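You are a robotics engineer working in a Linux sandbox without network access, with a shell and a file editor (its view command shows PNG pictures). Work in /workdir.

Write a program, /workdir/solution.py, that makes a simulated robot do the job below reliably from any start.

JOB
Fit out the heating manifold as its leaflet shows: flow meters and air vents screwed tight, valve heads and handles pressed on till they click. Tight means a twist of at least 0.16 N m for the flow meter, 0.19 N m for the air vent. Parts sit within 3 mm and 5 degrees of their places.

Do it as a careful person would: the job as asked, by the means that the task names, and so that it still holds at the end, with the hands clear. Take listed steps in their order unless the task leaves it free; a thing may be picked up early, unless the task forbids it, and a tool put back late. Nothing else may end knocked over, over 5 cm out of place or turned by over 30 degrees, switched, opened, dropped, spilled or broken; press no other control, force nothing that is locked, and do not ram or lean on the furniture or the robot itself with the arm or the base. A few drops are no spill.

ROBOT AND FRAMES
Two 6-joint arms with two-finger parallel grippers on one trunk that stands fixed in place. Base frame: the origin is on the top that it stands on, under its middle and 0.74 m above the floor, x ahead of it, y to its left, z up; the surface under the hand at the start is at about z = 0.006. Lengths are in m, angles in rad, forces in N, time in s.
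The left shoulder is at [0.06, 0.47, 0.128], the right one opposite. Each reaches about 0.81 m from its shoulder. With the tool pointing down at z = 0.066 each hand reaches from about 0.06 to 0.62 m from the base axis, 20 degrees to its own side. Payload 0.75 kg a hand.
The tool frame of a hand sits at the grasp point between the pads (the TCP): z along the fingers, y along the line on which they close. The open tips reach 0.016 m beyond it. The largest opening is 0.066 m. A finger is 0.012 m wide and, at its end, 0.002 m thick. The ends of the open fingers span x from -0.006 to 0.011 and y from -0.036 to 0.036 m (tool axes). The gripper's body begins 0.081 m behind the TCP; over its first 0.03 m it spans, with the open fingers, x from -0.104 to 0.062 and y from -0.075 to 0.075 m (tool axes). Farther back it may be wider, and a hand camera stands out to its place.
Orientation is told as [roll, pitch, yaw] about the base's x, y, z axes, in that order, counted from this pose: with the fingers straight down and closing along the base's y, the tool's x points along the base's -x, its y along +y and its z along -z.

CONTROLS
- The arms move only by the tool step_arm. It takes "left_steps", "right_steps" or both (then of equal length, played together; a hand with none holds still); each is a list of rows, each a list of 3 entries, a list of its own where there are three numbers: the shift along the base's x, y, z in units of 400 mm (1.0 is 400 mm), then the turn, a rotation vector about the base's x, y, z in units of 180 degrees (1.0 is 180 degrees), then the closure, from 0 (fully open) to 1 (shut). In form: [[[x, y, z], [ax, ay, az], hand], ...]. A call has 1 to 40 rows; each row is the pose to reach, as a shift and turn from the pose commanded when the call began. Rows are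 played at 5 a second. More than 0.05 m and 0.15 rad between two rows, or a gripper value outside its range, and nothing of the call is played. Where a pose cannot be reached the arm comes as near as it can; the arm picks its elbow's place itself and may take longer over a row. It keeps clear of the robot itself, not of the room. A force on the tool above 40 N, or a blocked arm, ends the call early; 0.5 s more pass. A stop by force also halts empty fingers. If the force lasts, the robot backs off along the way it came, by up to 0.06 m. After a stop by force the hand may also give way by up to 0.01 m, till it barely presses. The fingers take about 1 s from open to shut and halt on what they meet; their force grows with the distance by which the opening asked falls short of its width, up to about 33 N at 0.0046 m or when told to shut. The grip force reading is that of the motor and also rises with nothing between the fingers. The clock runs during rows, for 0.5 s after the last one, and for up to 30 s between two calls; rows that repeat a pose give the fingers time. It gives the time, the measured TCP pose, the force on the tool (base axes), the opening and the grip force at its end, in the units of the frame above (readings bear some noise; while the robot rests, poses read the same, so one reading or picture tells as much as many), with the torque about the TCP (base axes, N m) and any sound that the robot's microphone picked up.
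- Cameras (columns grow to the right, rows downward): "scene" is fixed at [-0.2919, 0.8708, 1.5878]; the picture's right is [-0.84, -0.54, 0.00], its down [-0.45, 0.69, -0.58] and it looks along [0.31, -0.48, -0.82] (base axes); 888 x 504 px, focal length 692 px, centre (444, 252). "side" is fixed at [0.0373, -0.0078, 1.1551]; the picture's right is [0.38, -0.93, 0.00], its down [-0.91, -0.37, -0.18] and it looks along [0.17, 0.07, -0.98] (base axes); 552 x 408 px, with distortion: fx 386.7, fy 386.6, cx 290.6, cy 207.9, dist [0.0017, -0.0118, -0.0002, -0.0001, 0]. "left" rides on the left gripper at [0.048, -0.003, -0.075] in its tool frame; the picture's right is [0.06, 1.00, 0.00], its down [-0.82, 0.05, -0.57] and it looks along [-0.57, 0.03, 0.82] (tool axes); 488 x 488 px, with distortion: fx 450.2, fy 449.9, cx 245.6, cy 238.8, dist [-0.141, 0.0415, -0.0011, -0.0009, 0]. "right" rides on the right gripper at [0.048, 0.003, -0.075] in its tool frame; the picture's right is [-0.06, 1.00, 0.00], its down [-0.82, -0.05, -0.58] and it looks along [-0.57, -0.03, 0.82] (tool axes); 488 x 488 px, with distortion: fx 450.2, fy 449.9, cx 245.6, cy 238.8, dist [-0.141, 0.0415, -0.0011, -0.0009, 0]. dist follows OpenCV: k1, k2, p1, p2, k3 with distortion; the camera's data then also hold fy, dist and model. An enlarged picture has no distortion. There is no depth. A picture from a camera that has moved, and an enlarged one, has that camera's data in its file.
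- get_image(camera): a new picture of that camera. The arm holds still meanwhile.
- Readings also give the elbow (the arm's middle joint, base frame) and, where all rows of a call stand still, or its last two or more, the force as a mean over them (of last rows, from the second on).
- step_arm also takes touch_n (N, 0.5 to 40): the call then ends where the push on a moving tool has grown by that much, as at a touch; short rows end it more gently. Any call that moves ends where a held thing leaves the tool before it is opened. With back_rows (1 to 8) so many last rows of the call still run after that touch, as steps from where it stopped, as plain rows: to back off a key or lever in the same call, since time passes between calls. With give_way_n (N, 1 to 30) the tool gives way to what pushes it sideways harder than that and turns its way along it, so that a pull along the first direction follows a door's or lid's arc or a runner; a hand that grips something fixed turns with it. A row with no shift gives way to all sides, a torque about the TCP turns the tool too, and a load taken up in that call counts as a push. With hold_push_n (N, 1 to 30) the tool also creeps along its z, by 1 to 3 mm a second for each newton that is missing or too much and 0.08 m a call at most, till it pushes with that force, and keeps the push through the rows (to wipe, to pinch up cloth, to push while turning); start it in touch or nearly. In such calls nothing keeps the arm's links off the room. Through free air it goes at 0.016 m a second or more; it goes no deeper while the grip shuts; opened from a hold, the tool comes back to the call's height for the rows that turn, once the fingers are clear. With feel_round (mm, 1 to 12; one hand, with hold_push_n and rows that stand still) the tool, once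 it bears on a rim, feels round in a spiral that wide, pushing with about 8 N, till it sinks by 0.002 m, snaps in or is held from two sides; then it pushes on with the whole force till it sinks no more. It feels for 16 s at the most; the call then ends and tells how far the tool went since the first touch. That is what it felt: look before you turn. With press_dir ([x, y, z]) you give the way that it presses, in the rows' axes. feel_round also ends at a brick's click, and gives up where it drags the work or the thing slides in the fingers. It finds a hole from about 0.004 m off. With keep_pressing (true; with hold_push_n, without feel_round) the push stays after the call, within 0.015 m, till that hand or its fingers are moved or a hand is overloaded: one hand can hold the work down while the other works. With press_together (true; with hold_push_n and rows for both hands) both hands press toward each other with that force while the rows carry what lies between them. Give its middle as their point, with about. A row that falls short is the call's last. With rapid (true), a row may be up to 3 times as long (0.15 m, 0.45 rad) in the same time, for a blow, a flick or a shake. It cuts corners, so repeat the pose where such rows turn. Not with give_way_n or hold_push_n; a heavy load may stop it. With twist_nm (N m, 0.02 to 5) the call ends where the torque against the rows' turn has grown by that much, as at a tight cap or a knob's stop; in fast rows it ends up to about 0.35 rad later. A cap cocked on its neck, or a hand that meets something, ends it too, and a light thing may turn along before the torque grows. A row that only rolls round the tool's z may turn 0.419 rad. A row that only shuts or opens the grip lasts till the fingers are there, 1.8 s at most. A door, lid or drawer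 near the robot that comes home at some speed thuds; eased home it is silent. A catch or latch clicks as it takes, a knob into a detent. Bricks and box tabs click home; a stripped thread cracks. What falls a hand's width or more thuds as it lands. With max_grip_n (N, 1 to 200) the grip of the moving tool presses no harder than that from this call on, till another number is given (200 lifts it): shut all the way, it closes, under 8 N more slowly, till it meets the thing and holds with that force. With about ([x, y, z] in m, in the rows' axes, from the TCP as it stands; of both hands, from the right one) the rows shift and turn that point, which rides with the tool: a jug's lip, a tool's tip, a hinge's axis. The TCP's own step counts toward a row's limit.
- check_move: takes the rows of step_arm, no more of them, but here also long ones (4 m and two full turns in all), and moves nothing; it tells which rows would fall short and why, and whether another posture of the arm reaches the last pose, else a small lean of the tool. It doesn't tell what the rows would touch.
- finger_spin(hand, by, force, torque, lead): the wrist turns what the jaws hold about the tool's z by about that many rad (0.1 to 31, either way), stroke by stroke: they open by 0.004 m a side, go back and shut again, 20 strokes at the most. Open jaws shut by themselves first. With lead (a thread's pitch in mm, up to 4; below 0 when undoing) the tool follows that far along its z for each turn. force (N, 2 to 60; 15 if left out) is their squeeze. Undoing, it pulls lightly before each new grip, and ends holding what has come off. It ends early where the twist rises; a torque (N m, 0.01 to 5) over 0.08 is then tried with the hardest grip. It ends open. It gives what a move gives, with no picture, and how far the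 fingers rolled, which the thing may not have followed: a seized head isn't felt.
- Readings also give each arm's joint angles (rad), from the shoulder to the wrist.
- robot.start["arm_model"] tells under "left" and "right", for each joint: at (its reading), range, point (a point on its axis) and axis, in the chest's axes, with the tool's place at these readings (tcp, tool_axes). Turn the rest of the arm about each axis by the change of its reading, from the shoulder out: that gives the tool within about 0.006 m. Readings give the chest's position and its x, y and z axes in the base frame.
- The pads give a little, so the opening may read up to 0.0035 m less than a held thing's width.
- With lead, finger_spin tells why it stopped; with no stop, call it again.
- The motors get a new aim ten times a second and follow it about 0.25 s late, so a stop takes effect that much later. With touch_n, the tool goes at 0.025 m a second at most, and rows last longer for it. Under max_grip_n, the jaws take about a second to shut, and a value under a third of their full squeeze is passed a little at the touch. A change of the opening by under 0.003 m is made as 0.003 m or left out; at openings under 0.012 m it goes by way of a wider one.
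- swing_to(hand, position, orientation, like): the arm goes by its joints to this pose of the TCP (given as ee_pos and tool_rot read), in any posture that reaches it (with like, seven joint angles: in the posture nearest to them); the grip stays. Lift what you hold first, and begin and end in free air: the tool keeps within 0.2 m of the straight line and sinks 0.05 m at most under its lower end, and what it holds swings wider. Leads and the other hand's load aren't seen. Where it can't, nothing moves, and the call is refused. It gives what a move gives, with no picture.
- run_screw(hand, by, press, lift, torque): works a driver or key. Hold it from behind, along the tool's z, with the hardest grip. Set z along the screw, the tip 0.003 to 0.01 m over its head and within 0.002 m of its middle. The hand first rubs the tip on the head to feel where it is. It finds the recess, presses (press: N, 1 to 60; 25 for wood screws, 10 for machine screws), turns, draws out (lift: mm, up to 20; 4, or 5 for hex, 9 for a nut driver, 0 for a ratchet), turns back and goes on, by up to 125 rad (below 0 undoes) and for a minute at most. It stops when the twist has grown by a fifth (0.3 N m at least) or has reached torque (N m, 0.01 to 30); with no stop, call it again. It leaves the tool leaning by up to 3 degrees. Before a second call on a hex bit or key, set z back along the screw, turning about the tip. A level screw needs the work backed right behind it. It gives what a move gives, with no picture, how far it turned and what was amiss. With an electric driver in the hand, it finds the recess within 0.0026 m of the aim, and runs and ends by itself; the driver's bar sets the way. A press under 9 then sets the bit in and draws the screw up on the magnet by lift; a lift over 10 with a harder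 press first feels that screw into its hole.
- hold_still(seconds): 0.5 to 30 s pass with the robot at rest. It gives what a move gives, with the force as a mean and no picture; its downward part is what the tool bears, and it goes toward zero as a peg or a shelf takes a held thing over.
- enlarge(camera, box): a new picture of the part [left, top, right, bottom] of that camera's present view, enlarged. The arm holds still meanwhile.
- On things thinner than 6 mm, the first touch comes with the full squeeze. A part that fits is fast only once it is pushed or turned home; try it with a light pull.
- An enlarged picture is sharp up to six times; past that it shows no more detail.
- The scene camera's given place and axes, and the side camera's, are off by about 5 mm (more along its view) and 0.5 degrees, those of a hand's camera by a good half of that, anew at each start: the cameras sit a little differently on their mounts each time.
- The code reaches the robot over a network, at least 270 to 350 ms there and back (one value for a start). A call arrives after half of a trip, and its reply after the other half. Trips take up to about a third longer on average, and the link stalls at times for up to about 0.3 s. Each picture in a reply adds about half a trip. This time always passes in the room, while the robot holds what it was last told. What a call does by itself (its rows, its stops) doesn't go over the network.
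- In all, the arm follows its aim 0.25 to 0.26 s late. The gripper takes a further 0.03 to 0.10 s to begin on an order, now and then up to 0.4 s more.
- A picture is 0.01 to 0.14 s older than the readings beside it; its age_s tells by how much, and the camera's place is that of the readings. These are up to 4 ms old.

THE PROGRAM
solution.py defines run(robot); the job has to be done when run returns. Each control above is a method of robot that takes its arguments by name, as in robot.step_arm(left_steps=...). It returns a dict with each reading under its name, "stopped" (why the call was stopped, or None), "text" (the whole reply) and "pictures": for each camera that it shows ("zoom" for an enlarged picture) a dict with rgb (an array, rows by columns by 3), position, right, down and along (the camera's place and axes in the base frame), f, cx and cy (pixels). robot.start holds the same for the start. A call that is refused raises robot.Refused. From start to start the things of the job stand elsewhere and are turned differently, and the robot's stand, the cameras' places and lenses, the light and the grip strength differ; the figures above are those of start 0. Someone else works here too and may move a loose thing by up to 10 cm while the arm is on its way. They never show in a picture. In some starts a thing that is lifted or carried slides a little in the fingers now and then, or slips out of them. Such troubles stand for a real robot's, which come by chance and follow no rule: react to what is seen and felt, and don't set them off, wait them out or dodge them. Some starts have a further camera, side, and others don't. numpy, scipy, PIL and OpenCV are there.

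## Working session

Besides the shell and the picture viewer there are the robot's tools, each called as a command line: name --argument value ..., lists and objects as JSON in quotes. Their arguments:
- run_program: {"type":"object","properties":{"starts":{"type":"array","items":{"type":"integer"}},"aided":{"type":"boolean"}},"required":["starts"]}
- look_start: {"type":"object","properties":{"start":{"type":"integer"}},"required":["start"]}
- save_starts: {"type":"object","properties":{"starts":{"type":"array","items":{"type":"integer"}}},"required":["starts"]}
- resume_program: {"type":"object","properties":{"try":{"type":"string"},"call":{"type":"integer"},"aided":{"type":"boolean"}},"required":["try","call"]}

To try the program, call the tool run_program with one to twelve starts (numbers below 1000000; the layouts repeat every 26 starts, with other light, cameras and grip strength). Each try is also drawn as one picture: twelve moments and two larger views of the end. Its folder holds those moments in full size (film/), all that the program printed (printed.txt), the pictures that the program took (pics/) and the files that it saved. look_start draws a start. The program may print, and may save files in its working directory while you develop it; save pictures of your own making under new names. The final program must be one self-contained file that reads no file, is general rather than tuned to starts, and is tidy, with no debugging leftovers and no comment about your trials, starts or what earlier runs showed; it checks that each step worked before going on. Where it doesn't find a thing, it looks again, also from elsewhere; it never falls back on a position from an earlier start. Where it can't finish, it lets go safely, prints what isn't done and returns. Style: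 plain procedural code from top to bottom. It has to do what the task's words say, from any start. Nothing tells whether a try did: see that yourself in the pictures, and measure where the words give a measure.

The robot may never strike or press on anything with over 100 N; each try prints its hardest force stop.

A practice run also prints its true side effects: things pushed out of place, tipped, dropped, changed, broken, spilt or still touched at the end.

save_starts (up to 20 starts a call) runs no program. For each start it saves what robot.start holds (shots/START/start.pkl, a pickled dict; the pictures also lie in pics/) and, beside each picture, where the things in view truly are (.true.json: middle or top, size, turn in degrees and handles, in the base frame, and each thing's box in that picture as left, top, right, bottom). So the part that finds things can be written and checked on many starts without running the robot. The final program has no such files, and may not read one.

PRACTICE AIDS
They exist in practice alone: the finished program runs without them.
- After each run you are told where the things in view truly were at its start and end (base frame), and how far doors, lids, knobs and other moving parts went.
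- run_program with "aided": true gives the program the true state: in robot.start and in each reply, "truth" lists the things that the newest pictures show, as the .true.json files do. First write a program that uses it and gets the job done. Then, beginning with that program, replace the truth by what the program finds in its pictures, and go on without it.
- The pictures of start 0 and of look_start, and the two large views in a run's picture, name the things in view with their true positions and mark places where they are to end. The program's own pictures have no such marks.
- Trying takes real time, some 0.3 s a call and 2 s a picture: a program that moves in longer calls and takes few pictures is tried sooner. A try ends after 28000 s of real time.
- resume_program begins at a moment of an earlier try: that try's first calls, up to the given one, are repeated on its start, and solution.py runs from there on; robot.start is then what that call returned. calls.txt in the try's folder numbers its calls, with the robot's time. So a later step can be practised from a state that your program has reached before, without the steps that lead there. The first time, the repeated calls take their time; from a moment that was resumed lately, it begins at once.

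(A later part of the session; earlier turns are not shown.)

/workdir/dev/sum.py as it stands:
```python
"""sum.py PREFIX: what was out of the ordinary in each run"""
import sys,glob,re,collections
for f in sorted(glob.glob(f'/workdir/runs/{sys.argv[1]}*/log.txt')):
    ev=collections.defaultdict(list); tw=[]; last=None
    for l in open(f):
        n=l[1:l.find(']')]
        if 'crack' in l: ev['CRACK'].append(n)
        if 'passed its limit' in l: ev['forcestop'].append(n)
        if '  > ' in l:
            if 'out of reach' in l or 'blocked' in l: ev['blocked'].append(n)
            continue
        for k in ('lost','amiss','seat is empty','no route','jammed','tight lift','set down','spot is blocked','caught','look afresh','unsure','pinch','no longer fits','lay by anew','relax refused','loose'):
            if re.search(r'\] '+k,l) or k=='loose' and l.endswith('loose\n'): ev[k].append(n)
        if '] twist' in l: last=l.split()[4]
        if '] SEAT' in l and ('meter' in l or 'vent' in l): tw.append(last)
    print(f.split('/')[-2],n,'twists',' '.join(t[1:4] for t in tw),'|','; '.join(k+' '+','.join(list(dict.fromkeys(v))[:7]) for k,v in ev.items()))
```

```bash
cd /workdir && python3 dev/sum.py 040 && ls runs/040_start73 && wc -l src/*.py
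```

```text
040_start57 1327 twists .28 .26 .27 .28 .31 .36 | unsure 67,198,1105; pinch 71,151,165,1075; blocked 1000
040_start59 1323 twists .28 .33 .32 .33 .32 .31 | pinch 83,110,114,117,448,632,645; tight lift 94,129; lost 106,140; no longer fits 857
040_start60 1191 twists .29 .26 .26 .31 .30 .31 | unsure 64,67
040_start61 1130 twists .28 .26 .26 .26 .35 .35 | pinch 435
040_start66 1272 twists .29 .26 .30 .28 .33 .51 | unsure 67; pinch 71,91,116,495; lost 87
040_start69 1144 twists .29 .28 .26 .28 .32 .36 | pinch 96,124,421; blocked 823
040_start71 1121 twists .26 .27 .28 .30 .32 .36 | pinch 312,498
040_start72 1164 twists .29 .29 .26 .28 .36 .32 | unsure 64; pinch 126,913
040_start73 665 twists .27 .37 .28 .32 .32 | pinch 359; lost 578; unsure 588,626; look afresh 591,629,664
040_start74 1201 twists .25 .29 .30 .26 .30 .32 | unsure 86,121,1114; pinch 89,990; lost 524,1010; forcestop 903; tight lift 1002
calls.txt
film
film.png
log.txt
pics
printed.txt
solution.py
spy
states
views
   184 src/a_geometry.py
    67 src/b_models.py
   110 src/c_arms.py
   186 src/d_vision.py
   117 src/e_motion.py
   182 src/f_plan.py
   104 src/g_calib.py
   182 src/h_parts.py
   140 src/i_survey.py
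   239 src/j_grips.py
   145 src/k_hold.py
   240 src/l_fasten.py
    96 src/m_run.py
    54 src/x_dev.py
  2046 total
```

```bash
cd /workdir && cat dev/log.sh; dev/log.sh 040_start73 | tail -80
```

```text
#!/bin/bash
# log.sh RUNPREFIX [from] [to] [pattern-to-drop]
f=$(ls -d /workdir/runs/$1* | head -1)/log.txt
grep -v '  > ' $f | grep -v checkpoint | awk -F'[][]' -v a=${2:-0} -v b=${3:-99999} '$2>=a && $2<=b' | grep -Ev "\] (${4:-sight|gauge})" | sed 's/  */ /g; s/\[ /[/g; s/ \]/]/g' | cut -c1-150 | awk '{k=$1 $2 $3; if (seen[k]++<1 || $2=="found") print}'
[423] rests [0.1 0.6 -0.4] [-0. -0.]
[429] on seat 0.77 314 [-0.2 0. 5.7] [-0. 0.1 0.]
[429] screw left 2.0 [0.8 0.45 1.24 0.02 1.46 2.55]
[438] twist 0.8 0.083 0.0 False [45.1 74.7 137.] 0.0248
[439] twist 3.4 0.114 0.031 False [45.1 74.9 136.3] 0.0248
[440] twist 5.2 0.103 0.02 False [45.1 74.8 135.9] 0.0248
[448] twist 7.8 0.071 -0.012 False [45.7 74.5 136.5] 0.0248
[449] twist 10.4 0.099 0.016 False [44.3 75.1 136.1] 0.0248
[456] twist 13.0 0.11 0.027 False [44.5 75.5 136.4] 0.0249
[457] twist 15.6 0.062 -0.021 False [45.7 74.7 135.8] 0.0249
[464] twist 16.0 0.134 0.051 True [45.2 75.9 135.9] 0.0245
[465] twist 16.3 0.084 0.001 True [45.5 75.8 135.8] 0.0245
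[466] twist 16.7 0.086 0.003 True [45.7 75.6 135.7] 0.0245
[467] twist 17.1 0.105 0.021 True [45.8 75.3 135.7] 0.0245
[468] twist 17.5 0.093 0.01 True [45.8 74.9 135.6] 0.0245
[469] twist 17.9 0.128 0.045 True [45.8 74.4 135.3] 0.0245
[470] twist 18.3 0.099 0.016 True [45.6 74.2 135.2] 0.0245
[471] twist 18.7 0.057 -0.026 True [45.3 74. 135.1] 0.0245
[472] twist 19.1 0.287 0.203 True [45. 74.4 135.] 0.0246
[473] twist 19.2 0.319 0.236 True [45.2 75.8 135.1] 0.0244
[474] twist 19.3 0.409 0.326 True [45.4 76.2 135.1] 0.0244
[476] SEAT flow meter fast
[476] choose air vent [98. -349. 16.] [-0.35 0.94 0.03] right 0.032 [1.178 1. 0.003 0.004] pick 1.92 seat 1.83 total 3.75 45
[481] close 0.7 357 1.95 17.6 [0.4 -1.1 -0.8] [-0. -0. -0.3]
[485] at grasp [0.5 -0.7 -0.7]
[490] in hand 0.63 563 d [0. 0.1 -0.7] [0.1 -0.1 0.3] at [96.9 -350.7 71.2] [-19.3 53.9]
[493] in hand 0.63 561 d [-0. 0. -0.3] [0. -0.3 0.1] at [44. -137.4 181.] [-0.6 0.5]
[493] to seat [0.045 -0.135] 1.83 [0.52 0.79 1.05 1.02 1.8 1.15]
[497] in hand 0.61 561 d [0. -0. 0.] [-0. 0.1 -0.] at [45.2 -136.4 150.7] [-0.6 0.3]
[502] above [-0. -0.5 8.2]
[505] touch [1.1 0.9 2.2]
[507] in hand 0.64 561 d [0. 0. 0.] [-0. 0. -0.] at [46. -134. 140.2] [0. -0.7]
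[509] felt [-0.3 0. -2.5]
[511] in hand 0.63 556 d [0.1 0. 0.1] [0.1 -1.6 0.4] at [44.6 -134.9 135.5] [0. -0.]
[511] rests [-0.4 0.1 -2.5] [0. -0.]
[518] on seat 0.6 471 [0.3 -0.2 4.9] [0.1 0.3 0.]
[518] screw right 2.0 [0.88 0.55 1.01 -0.07 1.6 -2.66]
[529] twist 0.8 0.059 0.0 False [45.9 -135.3 155.8] 0.0315
[530] twist 3.4 0.099 0.039 False [43.9 -134.9 155.2] 0.0315
[531] twist 5.2 0.082 0.023 False [45.2 -134.2 155.] 0.0315
[537] twist 7.8 0.057 -0.002 False [44.3 -136. 159.] 0.0332
[538] twist 10.4 0.094 0.035 False [45.3 -134. 158.6] 0.0332
[543] twist 13.0 0.096 0.037 False [45.9 -134.4 154.9] 0.0312
[544] twist 15.6 0.089 0.03 False [44.9 -136. 154.] 0.0312
[553] twist 16.0 0.098 0.039 True [44.4 -134.8 156.9] 0.0327
[554] twist 16.4 0.063 0.004 True [44.5 -134.6 156.8] 0.0327
[555] twist 16.8 0.041 -0.018 True [44.7 -134.7 156.9] 0.0327
[556] twist 17.2 0.095 0.036 True [44.9 -134.6 156.8] 0.0327
[557] twist 17.6 0.064 0.005 True [45.2 -134.5 156.7] 0.0327
[558] twist 18.0 0.055 -0.004 True [45.2 -134.7 156.5] 0.0327
[559] twist 18.4 0.077 0.018 True [45.3 -134.9 156.4] 0.0327
[560] twist 18.8 0.382 0.323 True [45.3 -135.1 156.3] 0.0327
[562] SEAT air vent fast
[562] choose air vent [-117. -89. 16.] [-0.16 0.99 0.03] right 0.032 [1.571 0. 0.002 0.008] pick 1.4 seat 1.59 total 2.98 20
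[566] close 0.61 288 2.38 17.0 [-0.1 -0.5 -0.9] [-0.3 -0.1 -0.2]
[571] at grasp [0.1 1.2 0.2]
[576] in hand 0.7 423 d [0.6 0.1 -0.7] [0. 0.4 -0.] at [-118.6 -92.8 69.2] [-9. 56.6]
[578] lost ['thud']
[588] found air vent [-325. -124. 16.] [0.18 0.98 -0.] 1.83 0.52 19
[588] unsure air vent [-325. -124. 16.]
[591] found air vent [-333. -124. 16.] [-0.02 1. -0.02] 2.06 0.62 11
[591] look afresh
[594] found valve head [-164. 145. 21.] [0.5 -0.87 0.01] 2.5 0.87 11
[594] found air vent [-326. -124. 17.] [0.15 0.99 -0.01] 1.82 0.55 9
[603] found blue handle [-139. 50. 8.] [0.26 0.97 -0.01] 2.15 0.75 10
[623] found valve head [-94. 275. 20.] [-0.7 0.72 0.01] 2.52 0.83 27
[623] found valve head [-109. 366. 20.] [0.58 0.82 0.02] 2.45 0.77 24
[623] found red handle [73. 369. 7.] [-0.56 -0.83 0.] 2.58 0.77 9
[626] found valve head [33. 254. 21.] [-0.99 -0.15 0.01] 2.27 0.86 22
[626] unsure air vent [-326. -124. 17.]
[629] found air vent [-332. -124. 16.] [0.05 1. 0.01] 2.13 0.84 11
[629] look afresh
[636] found valve head [-165. 146. 20.] [0.5 -0.87 0.01] 2.45 0.85 12
[636] found air vent [-324. -125. 17.] [0.18 0.98 0.03] 1.87 0.61 10
[645] found blue handle [-141. 50. 7.] [0.27 0.96 0.03] 2.67 0.89 9
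[661] found valve head [-94. 275. 20.] [-0.69 0.72 0.01] 2.51 0.81 27
[661] found valve head [-109. 366. 20.] [0.58 0.82 0.02] 2.46 0.77 24
[661] found red handle [73. 369. 8.] [-0.56 -0.83 -0.01] 2.59 0.8 9
[664] found valve head [33. 254. 21.] [-0.99 -0.16 0.] 2.3 0.88 22
[664] look afresh
```

```bash
cd /workdir && cat src/m_run.py src/i_survey.py; cat runs/040_start73/printed.txt | tail -5
```

```text
# ---------------------------------------------------------------- the job

def move_part(parts, direct):
    """Take one of these parts and set it on a seat, or lay it by for a better grip; gives whether there was a way."""
    choice = choose_pick(parts, direct) if parts else None
    if choice:
        part, hand, way = choice
        if pick_up(hand, part, way):
            if look_in_hand(hand) and direct and abs(grip_width(hand) + 0.002 - SITES[part.kind][0][0]) < 0.003:
                set_on_seat(hand)
            rid_hand(hand)
    return bool(choice)


def hemmed_in(part):
    """Whether the parts that get fitted before this one would leave no good way to take it."""
    rank = list(HOMES).index
    solids = fixtures() + solids_of([seat for seat in S.seats if rank(seat.kind) <= rank(part.kind)]
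                                    + [other for other in S.parts if other is not part and rank(other.kind) >= rank(part.kind)])
    merit = max((way.merit for hand, site in product(HANDS, SITES[part.kind]) for way in ways_to_pick(hand, part, site, solids).values()), default=0)
    note('later', part.kind, np.round(part.pose[:3, 3] * 1000), round(merit, 2))
    return merit < 1.2


def clear_ahead():
    """Move the parts that lie in tight places to the free bench, while there is room to reach them."""
    for _ in range(6):
        tight = [part for part in S.parts if length(part.pose[:2, 3] * [1, 0.6]) < 0.16 and hemmed_in(part)]
        if not any(move_part([part], False) for part in tight):
            return
        find_parts()


def next_step(kind):
    """Make a loose part of this kind fast, else bring one nearer to a seat; gives whether there was a way."""
    for seat in S.seats:
        if seat.state == "loose":
            (screw_tight if kind in THREADS else press_home)(seat)
            note('SEAT', kind, seat.state)
            return True
    find_parts()
    return move_part([part for part in S.parts if part.kind == kind], True)


def fit_all(kind):
    """Put parts of this kind on all of their seats and make each fast; gives whether that worked."""
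    seats, fresh_looks = [seat for seat in S.seats if seat.kind == kind], 0
    for _ in range(16 + 6 * len(seats)):
        checkpoint('next')
        if all(seat.state == "fast" for seat in seats) or fresh_looks > 2:
            break
        try:
            for hand in HANDS:
                rid_hand(hand)
            if not next_step(kind):
                note('look afresh')
                S.parts, S.views, fresh_looks = [], [], fresh_looks + 1
        except S.robot.Refused as refusal:
            print("The robot refused a move:", refusal)
            for hand in HANDS:
                relax(hand)
    return all(seat.state == "fast" for seat in seats)


def fit_out():
    if not get_bearings():
        print("The manifold could not be made out.")
        return
    notice(S.views)
    find_parts()
    checkpoint('surveyed')
    clear_ahead()
    for kind in HOMES:
        if not fit_all(kind):
            return


def withdraw():
    for hand in HANDS:
        if S.manifold is not None:
            rid_hand(hand)
            park(hand)


def run(robot):
    wake(robot)
    for stage in (fit_out, withdraw):
        try:
            stage()
        except robot.Refused as refusal:
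            print("The robot refused a move:", refusal)
    for seat in S.seats:
        if seat.state != "fast":
            print(f"Not done: one {seat.kind} is {'not fitted' if seat.state == 'empty' else 'still loose'}.")


# ---------------------------------------------------------------- looking over the bench

def bench_cells():
    """Points at a part's height all over the bench where a part may lie."""
    cells = np.array(list(product(np.arange(-0.34, 0.27, 0.02), np.arange(-0.44, 0.53, 0.02), [0.0])))
    cells[:, 2] = 0.018 + np.max([2 * s.half * (distance_to(s, cells) < 0.001) for s in MANIFOLD[:2]], 0)
    return cells[np.min([distance_to(s, cells) for s in fixtures()], 0) > 0.008]


def cells_shown(pose, cells, solids):
    """Which cells a hand's camera at this pose shows well, clear of its open fingers."""
    local = (cells - pose[:3, 3]) @ pose[:3, :3]
    u, v = np.abs(local[:, 0] / local[:, 2]), local[:, 1] / local[:, 2]
    shown = ((local[:, 2] > 0.1) & (length(local) < 0.52) & (np.abs(v) < 0.47)
             & ((u < 0.2 + 0.25 * np.maximum(v, 0)) | (v < -0.36) & (u < 0.45))
             & (unit(pose[:3, 3] - cells)[:, 2] > 0.7))
    shown[shown] = ~hidden(solids, pose[:3, 3], cells[shown])
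    return shown


def survey_stations(hand, cells):
    """Postures high over the bench, and the cells that each shows."""
    poses = []
    for swing_angle, reach, tilt, roll in product(np.linspace(-0.1, 1.28, 9), (0.2, 0.29, 0.38, 0.46), (-0.45, -0.1, 0.3),
                                                  (-2.8, -1.5, 0, 1.5, 2.8)):
        heading = SIDE[hand] * swing_angle
        wrist = shoulder(hand) + reach * turn(heading * Z) @ X + (0.43 - 0.3 * reach) * Z
        poses.append(pointing(wrist, heading, tilt) @ spin(roll * Z) @ shift(HAND * Z))
    joints = solve_linkage(hand, np.array(poses), 1)
    joints = joints[reachable(joints) & (joints[:, 2] > 0.6) & (clearance(hand, joints, OPEN, obstacles()) > 0.04)]
    solids = [s for s in obstacles() if max(s.radius, s.half) > 0.02]
    return joints, np.array([cells_shown(pose, cells, solids) for pose in tool_at(hand, joints) @ S.arms[hand].mount])


def look_from(hand, joints):
    """Go there and look; gives the view, or None."""
    if not arrive(hand, joints, OPEN):
        return None
    S.views.append(look(hand))
    return S.views[-1]


def empty_seats(kind):
    return [seat for seat in S.seats if seat.kind == kind and seat.state == "empty"]


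def all_found():
    return all(sum(part.kind == kind for part in S.parts) >= len(empty_seats(kind)) for kind in HOMES)


def survey():
    """Look over the bench, first where it has been seen least, till all loose parts are accounted for."""
    solids = obstacles()
    seen = sum((cells_shown(view.pose, S.cells, solids) for view in S.views), np.zeros(len(S.cells)))
    for hand, least in zip(HANDS[::-1] * 3, (25, 25, 4, 4, 1, 1)):
        if all_found():
            break
        joints, shown = survey_stations(hand, S.cells)
        own = np.where(carry(S.manifold, S.cells)[:, 1] * SIDE[hand] < 0.03, 1, 0.3)
        for _ in range(10):
            gain = shown @ (0.25 ** seen * own) / (1 + 0.1 * np.abs(joints - joints_now(hand)).max(1))
            best = gain.argmax()
            if gain[best] < least or all_found():
                break
            view = look_from(hand, joints[best])
            if view:
                notice([view])
                seen += shown[best]
            shown[best] = False


def stations_for(hand, target, distances=(0.19, 0.24), margin=0.025):
    """Postures from which the hand's camera has a clear sight of target, and its directions from there."""
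    poses = np.array([viewpoint(hand, target, distance, heading, tilt)
                      for distance, heading, tilt in product(distances, np.arange(-np.pi, np.pi, np.pi / 12), (-0.6, -0.3, 0, 0.3))])
    joints = joints_for(hand, poses)
    joints = joints[reachable(joints) & (joints[:, 2] > 0.55) & (joints[:, 4] > 0.5)]
    joints = joints[clearance(hand, joints, OPEN, obstacles()) > margin]
    eyes, solids = (tool_at(hand, joints) @ S.arms[hand].mount)[:, :3, 3], fixtures()
    round_about = target + 0.018 * np.array([X, -X, Y, -Y, Z])
    sight = np.array([1 - hidden(solids, eye, round_about).mean() for eye in eyes])
    return joints, unit(eyes - target), sight


def look_near(place):
    """Look closely at a place from up to three sides, till nothing is missing and the parts there are made out well."""
    def unsure_here(part):
        return not part.sure and length(part.pose[:2, 3] - place[:2]) < 0.08

    S.views, taken = [], []
    options = [(hand, *option) for hand in HANDS for option in zip(*stations_for(hand, np.append(place[:2], 0.02), (0.26, 0.32)))]
    while options and len(taken) < 3 and (not all_found() or any(map(unsure_here, S.parts))):
        hand, joints, direction, _ = max(options, key=lambda o: 2 * o[3] + o[2][2] - 0.1 * np.abs(o[1] - joints_now(o[0])).max()
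                                         - sum(o[2] @ other for other in taken))
        taken.append(direction)
        if look_from(hand, joints):
            S.parts = [part for part in S.parts if not unsure_here(part)]
            notice(S.views)
    for part in filter(unsure_here, S.parts):
        part.sure = True


def find_parts():
    """Account for all loose parts: look where one was last seen, then everywhere, and again at those seen badly."""
    if not all_found() and S.last_seen is not None:
        look_near(S.last_seen)
    survey()
    for _ in range(12):
        unsure = [part for part in S.parts if not part.sure]
        if not unsure:
            break
        note('unsure', unsure[0].kind, np.round(unsure[0].pose[:3, 3] * 1000))
        look_near(unsure[0].pose[:3, 3])
        survey()


def get_bearings():
    """Find the manifold, gauge both arms on it, and find the leaflet; gives whether all that worked."""
    for hand in HANDS:
        swing(hand, PARK)
    cameras = [camera for camera in ("scene", "side") if camera in S.robot.start["pictures"]] * 2
    S.manifold = next((pose for pose in map(spot_manifold, cameras) if pose is not None), None)
    if S.manifold is None:
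        return False
    S.leaflet = shift((0.09, 0.03, 0))  # as near as it can stand, till it has been seen
    for hand in HANDS:
        S.arms[hand].base = invert(S.manifold)
    for hand in HANDS:
        if not calibrate(hand):
            return False
        joints, directions, _ = stations_for(hand, np.array([0.07, 0.03 - 0.2 * SIDE[hand], 0.09]), (0.25, 0.3), 0.04)
        if len(joints):
            look_from(hand, joints[(directions @ unit(np.array([-0.6, 0, 0.8]))).argmax()])
    S.manifold[:3, 3] = np.mean([invert(S.arms[hand].base)[:3, 3] for hand in HANDS], 0)
    S.leaflet = spot_leaflet()
    note('leaflet', S.leaflet[:2, 3], turn_of(S.leaflet)[2])
    S.cells = bench_cells()
    return True


Not done: one valve head is not fitted.
Not done: one valve head is not fitted.
Not done: one valve head is not fitted.
Not done: one red handle is not fitted.
Not done: one blue handle is not fitted.
```

```bash
cd /workdir && cat src/j_grips.py
```

```text
# ---------------------------------------------------------------- choosing grips

# The places where a part is gripped: its width there, how far above its middle that is, and the turn about its z
# from its x to the line on which the fingers close. The first is the one by which it is set on its seat.
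HANDLE_SITES = [(0.016, -0.002, np.pi / 2), (0.056, 0.005, 0)]
SITES = {"flow meter": [(0.0266, -0.002, 0)], "air vent": [(0.032, 0.004, 0)], "valve head": [(0.04, 0.006, 0)],
         "red handle": HANDLE_SITES, "blue handle": HANDLE_SITES}
# By how much a part stands above its home before it is screwed or pressed.
PERCH = {"flow meter": 0.006, "air vent": 0.006, "valve head": 0.004, "red handle": 0.002, "blue handle": 0.002}
CIRCLE = np.arange(36) * np.pi / 18
SLANTS = np.radians(np.arange(0, 151, 7.5))
GOOD_PLAN = 2.6


def opening_for(width, spare=0.016):
    return min(width + spare, OPEN)


def grip_pose(site, slant, flip, x=PAD_X, z=0.0):
    """The tool in the part's frame: slanted away from its top, holding the site at x, z of the pads."""
    return (frame(about(2, site[2]), site[1] * Z) @ frame(about(0, slant) @ DOWN @ about(2, (flip - 0.5) * np.pi))
            @ shift((-x, 0, -z)))


def turned_about_axis(kind, pose):
    """The poses in which the part looks the same."""
    if is_handle(kind):
        return pose @ frame(about(2, np.array([0, np.pi])))
    return axis_frame(pose[:3, 2], pose[:3, 3]) @ frame(about(2, CIRCLE))


def rate_paths(hand, paths, opening, solids, least=0.002):
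    """For short paths of tool poses: how well the arm can follow each (below 0: not at all), and its joints."""
    merits, postures = np.full(len(paths), -1.0), np.zeros((*paths.shape[:2], 6))
    for bend in (1, -1):
        joints = joints_for(hand, paths, bend)
        able = np.nonzero(reachable(joints).all(1) & (np.abs(np.diff(joints, axis=1)).max((1, 2)) < 0.6))[0]
        if len(able):
            joints = joints[able]
            gaps = clearance(hand, joints.reshape(-1, 6), opening, solids, table=0.008, far=0.01).reshape(len(able), -1).min(1)
            room = np.minimum(joints - JOINT_LOW, JOINT_HIGH - joints).min(1) / JOINT_ROOM
            merit = (np.where(gaps > least, 1 + 100 * gaps, -9) - 0.04 * np.abs(joints[:, 0, 3])
                     - np.maximum(0.6 - np.abs(joints[..., 4]).min(1), 0) - 0.4 * np.maximum(1 - room.min(1), 0))
            better = merit > merits[able]
            merits[able[better]], postures[able[better]] = merit[better], joints[better]
    return merits, postures


def pad_point(site, tool, ground):
    """Where on the pads (x, z) a part on the ground has to be held for the fingertips to keep off the ground."""
    tips = np.array([(x, side * opening_for(site[0]) / 2, FINGER[0, 0]) for x in FINGER[0, 1:3] for side in (-1, 1)])
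    toward = unit(np.array([-0.7 * tool[2, 0], 0, 1 - 0.7 * tool[2, 2]]))
    depth = max((ground + 0.003 - carry(tool, tips)[:, 2].min()) / -(tool[2, :3] @ toward), 0.002)
    return tuple(np.round(PAD_X * X + np.ceil(depth / 0.002 - 0.3) * 0.002 * toward, 3)[[0, 2]])


def approaches(tools):
    return np.stack([tools @ shift(-back * Z) for back in (0.055, 0.025, 0)], 1)


def ways_to_pick(hand, part, site, solids):
    """For each grip (site, slant, flip, x, z) that can be taken on the part, the best way to take it."""
    ground, twins, styles, tools = ground_under(part.pose[:3, 3]), turned_about_axis(part.kind, part.pose), [], []
    for slant, flip in product(SLANTS, (0, 1)):
        for tool in twins @ grip_pose(site, slant, flip):
            if tool[2, 2] < -0.45 and abs(tool[2, 1]) < 0.4:
                x, z = pad_point(site, tool, ground)
                if z < 0.0135:
                    styles.append((site, slant, flip, x, z))
                    tools.append(tool @ shift((PAD_X - x, 0, -z)))
    if not tools:
        return {}
    tools, depths = np.array(tools), np.array([style[4] for style in styles])
    merits, postures = rate_paths(hand, approaches(tools), opening_for(site[0]), solids)
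    merits = np.where(merits > 0, np.maximum(merits - 0.8 * np.abs(tools[:, 2, 1]) - 15 * depths, 0.01), -1)
    ranked = {styles[i][:3]: i for i in np.argsort(merits) if merits[i] > 0}
    return {styles[i]: Record(merit=merits[i], joints=postures[i], tool=tools[i], opening=opening_for(site[0]), width=site[0])
            for i in ranked.values()}


def pinches(part):
    """All tool poses from which the fingertips would get some hold of the part: pose, opening, width and worth."""
    middle, floor = part.pose[:3, 3], ground_under(part.pose[:3, 3]) + 0.003
    cloud, found = surface_of(placed(SHAPES[part.kind], part.pose)) - middle, []
    places = np.array(list(product(np.arange(-0.024, 0.025, 0.002), np.arange(-0.016, 0.015, 0.003))))
    for heading, lean in product(CIRCLE[:18], (0, -0.12, 0.12, -0.3, 0.3, -0.55, 0.55, -0.8, 0.8)):
        rot = pointing(middle, heading, lean)[:3, :3]
        local = cloud @ rot
        x, beyond = np.abs(local[:, 0] - places[:, :1]), local[:, 2] - places[:, 1:]
        inset = np.minimum(-beyond, 0.005 - 0.27 * beyond - x)
        sides = [[np.where(inset > least, side * local[:, 1], -1) for least in (-0.002, 0, 0.003)] for side in (-1, 1)]
        (left, right), touches = np.array(sides).max(-1), np.array(sides)[:, 2].argmax(-1)
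        width, span = left[1] + right[1], left[0] + right[0]
        skew = length((local[touches[0]] - local[touches[1]])[:, ::2]) / np.maximum(width, 0.001)
        worth = (-150 * (width - left[2] - right[2]) - 0.5 * np.maximum(skew - 0.25, 0) - 15 * np.abs(places[:, 0])
                 - 0.4 * abs(lean) - 10 * np.maximum(0.004 - places[:, 1], 0))
        tips = middle + np.column_stack([places[:, 0], (right[0] - left[0]) / 2, places[:, 1]]) @ rot.T
        for i in np.nonzero((worth > -0.8) & (width > 0.005) & (span < 0.06) & (tips[:, 2] - 0.007 * abs(lean) > floor))[0]:
            for flip in (0, np.pi):
                tool = frame(rot @ about(2, flip), tips[i]) @ shift((-PAD_X, 0, -FINGER[0, 0]))
                found.append((tool, min(np.ceil(span[i] / 0.004 + 1.5) * 0.004, OPEN), width[i], worth[i]))
    return found


def way_to_pinch(part):
    """For a part that allows no side grip: the hand and the best way to get any hold of it, or None."""
    found, solids, ways = pinches(part), obstacles(part), []
    for hand, opening in product(HANDS, {pinch[1] for pinch in found}):
        tools, _, widths, worths = map(np.array, zip(*[pinch for pinch in found if pinch[1] == opening]))
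        merits, postures = rate_paths(hand, approaches(tools), opening, solids, 0.0005)
        merits = np.where(merits > 0, 1 + merits + worths + 0.25 * np.random.default_rng(part.failures).random(len(tools)) * min(part.failures, 2), -1)
        best = merits.argmax()
        ways.append((hand, Record(merit=merits[best], joints=postures[best], tool=tools[best], opening=opening, width=widths[best])))
    return max((way for way in ways if way[1].merit > 0), key=lambda way: way[1].merit, default=None)


def rate_puts(hand, width, tools):
    """For each tool pose: how well a held part can be lowered to it and left there, and the joints on the way."""
    paths = np.stack([shift(0.045 * Z) @ tools, shift(0.02 * Z) @ tools, tools, tools @ shift(-0.04 * Z)], 1)
    return rate_paths(hand, paths, opening_for(width, 0.01), obstacles())


def next_seats(kind):
    """The empty seats that leave no gap between fitted parts, where the fingers would lack room."""
    row = [seat for seat in S.seats if seat.kind == kind]
    filled = [i for i, seat in enumerate(row) if seat.state != "empty"]
    return [seat for i, seat in enumerate(row) if seat.state == "empty" and (not filled or {i - 1, i + 1} & set(filled))]


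def way_to_seat(hand, kind, grip):
    """The best way to set a part (grip: its pose in the tool frame) on one of the next seats, or None."""
    if grip[2, 2] > 0.05 or (abs(grip[1, 1]) < 0.97 if is_handle(kind) else abs(grip[1, 2]) > 0.2):
        return None
    seats, poses = zip(*[(seat, pose) for seat in next_seats(kind) for pose in turned_about_axis(kind, seat.pose)])
    tools = shift(PERCH[kind] * Z) @ np.array(poses) @ invert(grip)
    merits, postures = rate_puts(hand, SITES[kind][0][0], tools)
    best = merits.argmax()
    merit = merits[best] - 0.6 * max(grip[2, 2] + 0.6, 0)
    return Record(merit=merit, joints=postures[best], tool=tools[best], seat=seats[best]) if merits[best] > 0 else None


def seat_merit(hand, kind, style):
    """How well a grip serves to set the part on a seat; remembered until the seats change."""
    key = (hand, kind, style, tuple(seat.state == "empty" for seat in S.seats))
    if key not in S.known_merits:
        way = way_to_seat(hand, kind, invert(grip_pose(*style)))
        S.known_merits[key] = way.merit if way else -9
    return S.known_merits[key]


def onward_merits(poses, site, slants, gain):
    """How well a part is taken from each pose on the bench; gain(hand, style) tells what a grip is good for."""
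    best = np.zeros(len(poses))
    for hand, slant, flip in product(HANDS, slants, (0, 1)):
        style = (site, slant, flip, *pad_point(site, poses[0] @ grip_pose(site, slant, flip), 0))
        if style[4] < 0.0135 and gain(hand, style) > 0:
            merits = rate_paths(hand, approaches(poses @ grip_pose(*style)), opening_for(site[0]), obstacles())[0]
            best = np.maximum(best, (merits > 0) * (merits + gain(hand, style)))
    best = best.reshape(-1, 12)
    return (0.8 * best + 0.1 * np.roll(best, 1, 1) + 0.1 * np.roll(best, -1, 1)).ravel()


def free_spots(kind):
    """Places spread over the bench where there is room for the part to lie."""
    spots = np.array(list(product(np.arange(-0.26, 0.13, 0.02), np.arange(-0.4, 0.45, 0.02), [LYING_HEIGHT[kind]])))
    room = np.min([distance_to(s, spots) for s in obstacles() + S.blocked], 0) - length(part_balls(kind, np.eye(4))[:, :3]).max()
    worth, chosen = np.minimum(room, 0.025) - 0.05 * length(spots - [-0.14, 0, 0]), []
    for i in np.argsort(-worth):
        if room[i] > 0.008 and all(length(spots[i] - other) > 0.035 for other in chosen):
            chosen.append(spots[i])
    return np.array(chosen[:70])


def lay_bys(kind):
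    """Poses in which a part may be left on the free bench, and how well it goes on to a seat from each."""
    def seating(hand, style):
        return seat_merit(hand, kind, style)

    lying = np.array([frame(about(2, yaw) @ about(0, -np.pi / 2), spot) for spot in free_spots(kind) for yaw in CIRCLE[::3]])
    if not is_handle(kind):
        return lying, onward_merits(lying, SITES[kind][0], SLANTS[5:12:2], seating)
    # A handle can be had by its flat sides only once it stands, and stood up only from a steep grip on its wing tips.
    standing = shift((0.013 - LYING_HEIGHT[kind]) * Z) @ lying @ spin(np.pi / 2 * X)
    return np.concatenate([lying, standing]), np.append(onward_merits(lying, HANDLE_SITES[1], SLANTS[5:7], lambda *_: 0.5),
                                                        onward_merits(standing, HANDLE_SITES[0], SLANTS[:3], seating))


def way_to_lay_by(hand, kind, grip, width, places):
    """The best way to leave a held part on the bench so that it can be taken anew, or None."""
    poses, onward = places
    twins = turned_about_axis(kind, grip)
    tools = poses @ invert(twins[twins[:, 2, 1].argmax()])
    merits, postures = rate_puts(hand, width, tools)
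    merits = np.where(merits > 0, merits + onward + 0.3 - 0.5 * length(tools[:, :3, 3]) - 0.3 * (poses[:, 0, 3] > 0), -1)
    best = merits.argmax()
    return Record(merit=merits[best], joints=postures[best], tool=tools[best], pose=poses[best]) if merits[best] > 0 else None


def way_to_set_down(hand):
    """For a held part that cannot be laid flat: the way to set it on the bench as low as may be, or None."""
    part, cloud, tools = S.arms[hand].held, load_balls(hand)[:, :3], []
    for spot, heading, tilt in product(free_spots(part.kind), CIRCLE[::4], (-0.8, -0.4, 0, 0.4, 0.8)):
        tool = pointing(np.zeros(3), heading, tilt)
        tools.append(shift((spot - carry(tool, part.grip[:3, 3])) * [1, 1, 0] - carry(tool, cloud)[:, 2].min() * Z) @ tool)
    merits, postures = rate_puts(hand, part.width, np.array(tools))
    best = np.where(merits > 0, merits + 4 - 60 * (np.array(tools) @ part.grip)[:, 2, 3], -9).argmax()
    return Record(joints=postures[best], tool=tools[best]) if merits[best] > 0 else None


def choose_pick(parts, direct=True):
    """Which of these parts (all of one kind) to take next, the hand and the way, or None.

    Best is a grip that also serves to set the part on a seat; else one with which it can be laid by.
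    """
    kind = parts[0].kind
    picks = [(part, hand, style, way) for part, hand, site in product(parts, HANDS, SITES[kind])
             for style, way in ways_to_pick(hand, part, site, obstacles(part)).items()]
    ease = np.array([way.merit - 0.3 * part.failures for part, _, _, way in picks])
    if not picks or ease.max() < 0.5:
        for part in sorted(parts, key=lambda part: part.failures):
            pinch = way_to_pinch(part)
            if pinch:
                note('pinch', kind, np.round(part.pose[:3, 3] * 1000), pinch[0], round(pinch[1].merit, 2), np.round(pinch[1].tool[:3, 3] * 1000), np.round(pinch[1].tool[:3, 1:3].T.ravel(), 2), round(pinch[1].width, 3), round(pinch[1].opening, 3))
                return (part, *pinch)
    if not picks:
        return None
    merits = ease + [seat_merit(hand, kind, style) if direct else -9 for _, hand, style, _ in picks]
    if merits.max() < GOOD_PLAN:
        places = lay_bys(kind)
        for i in np.argsort(-ease)[:40]:
            _, hand, style, way = picks[i]
            detour = way_to_lay_by(hand, kind, invert(grip_pose(*style)), way.width, places)
            if detour:
                merits[i] = max(merits[i], ease[i] + detour.merit - 5.2)
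    part, hand, style, way = picks[merits.argmax()]
    note('choose', kind, np.round(part.pose[:3, 3] * 1000), np.round(part.pose[:3, 2], 2), hand, style[0][0], np.round(style[1:], 3), 'pick', round(way.merit, 2), 'seat', round(seat_merit(hand, kind, style), 2), 'total', round(max(merits), 2), len(picks))
    return part, hand, way
```

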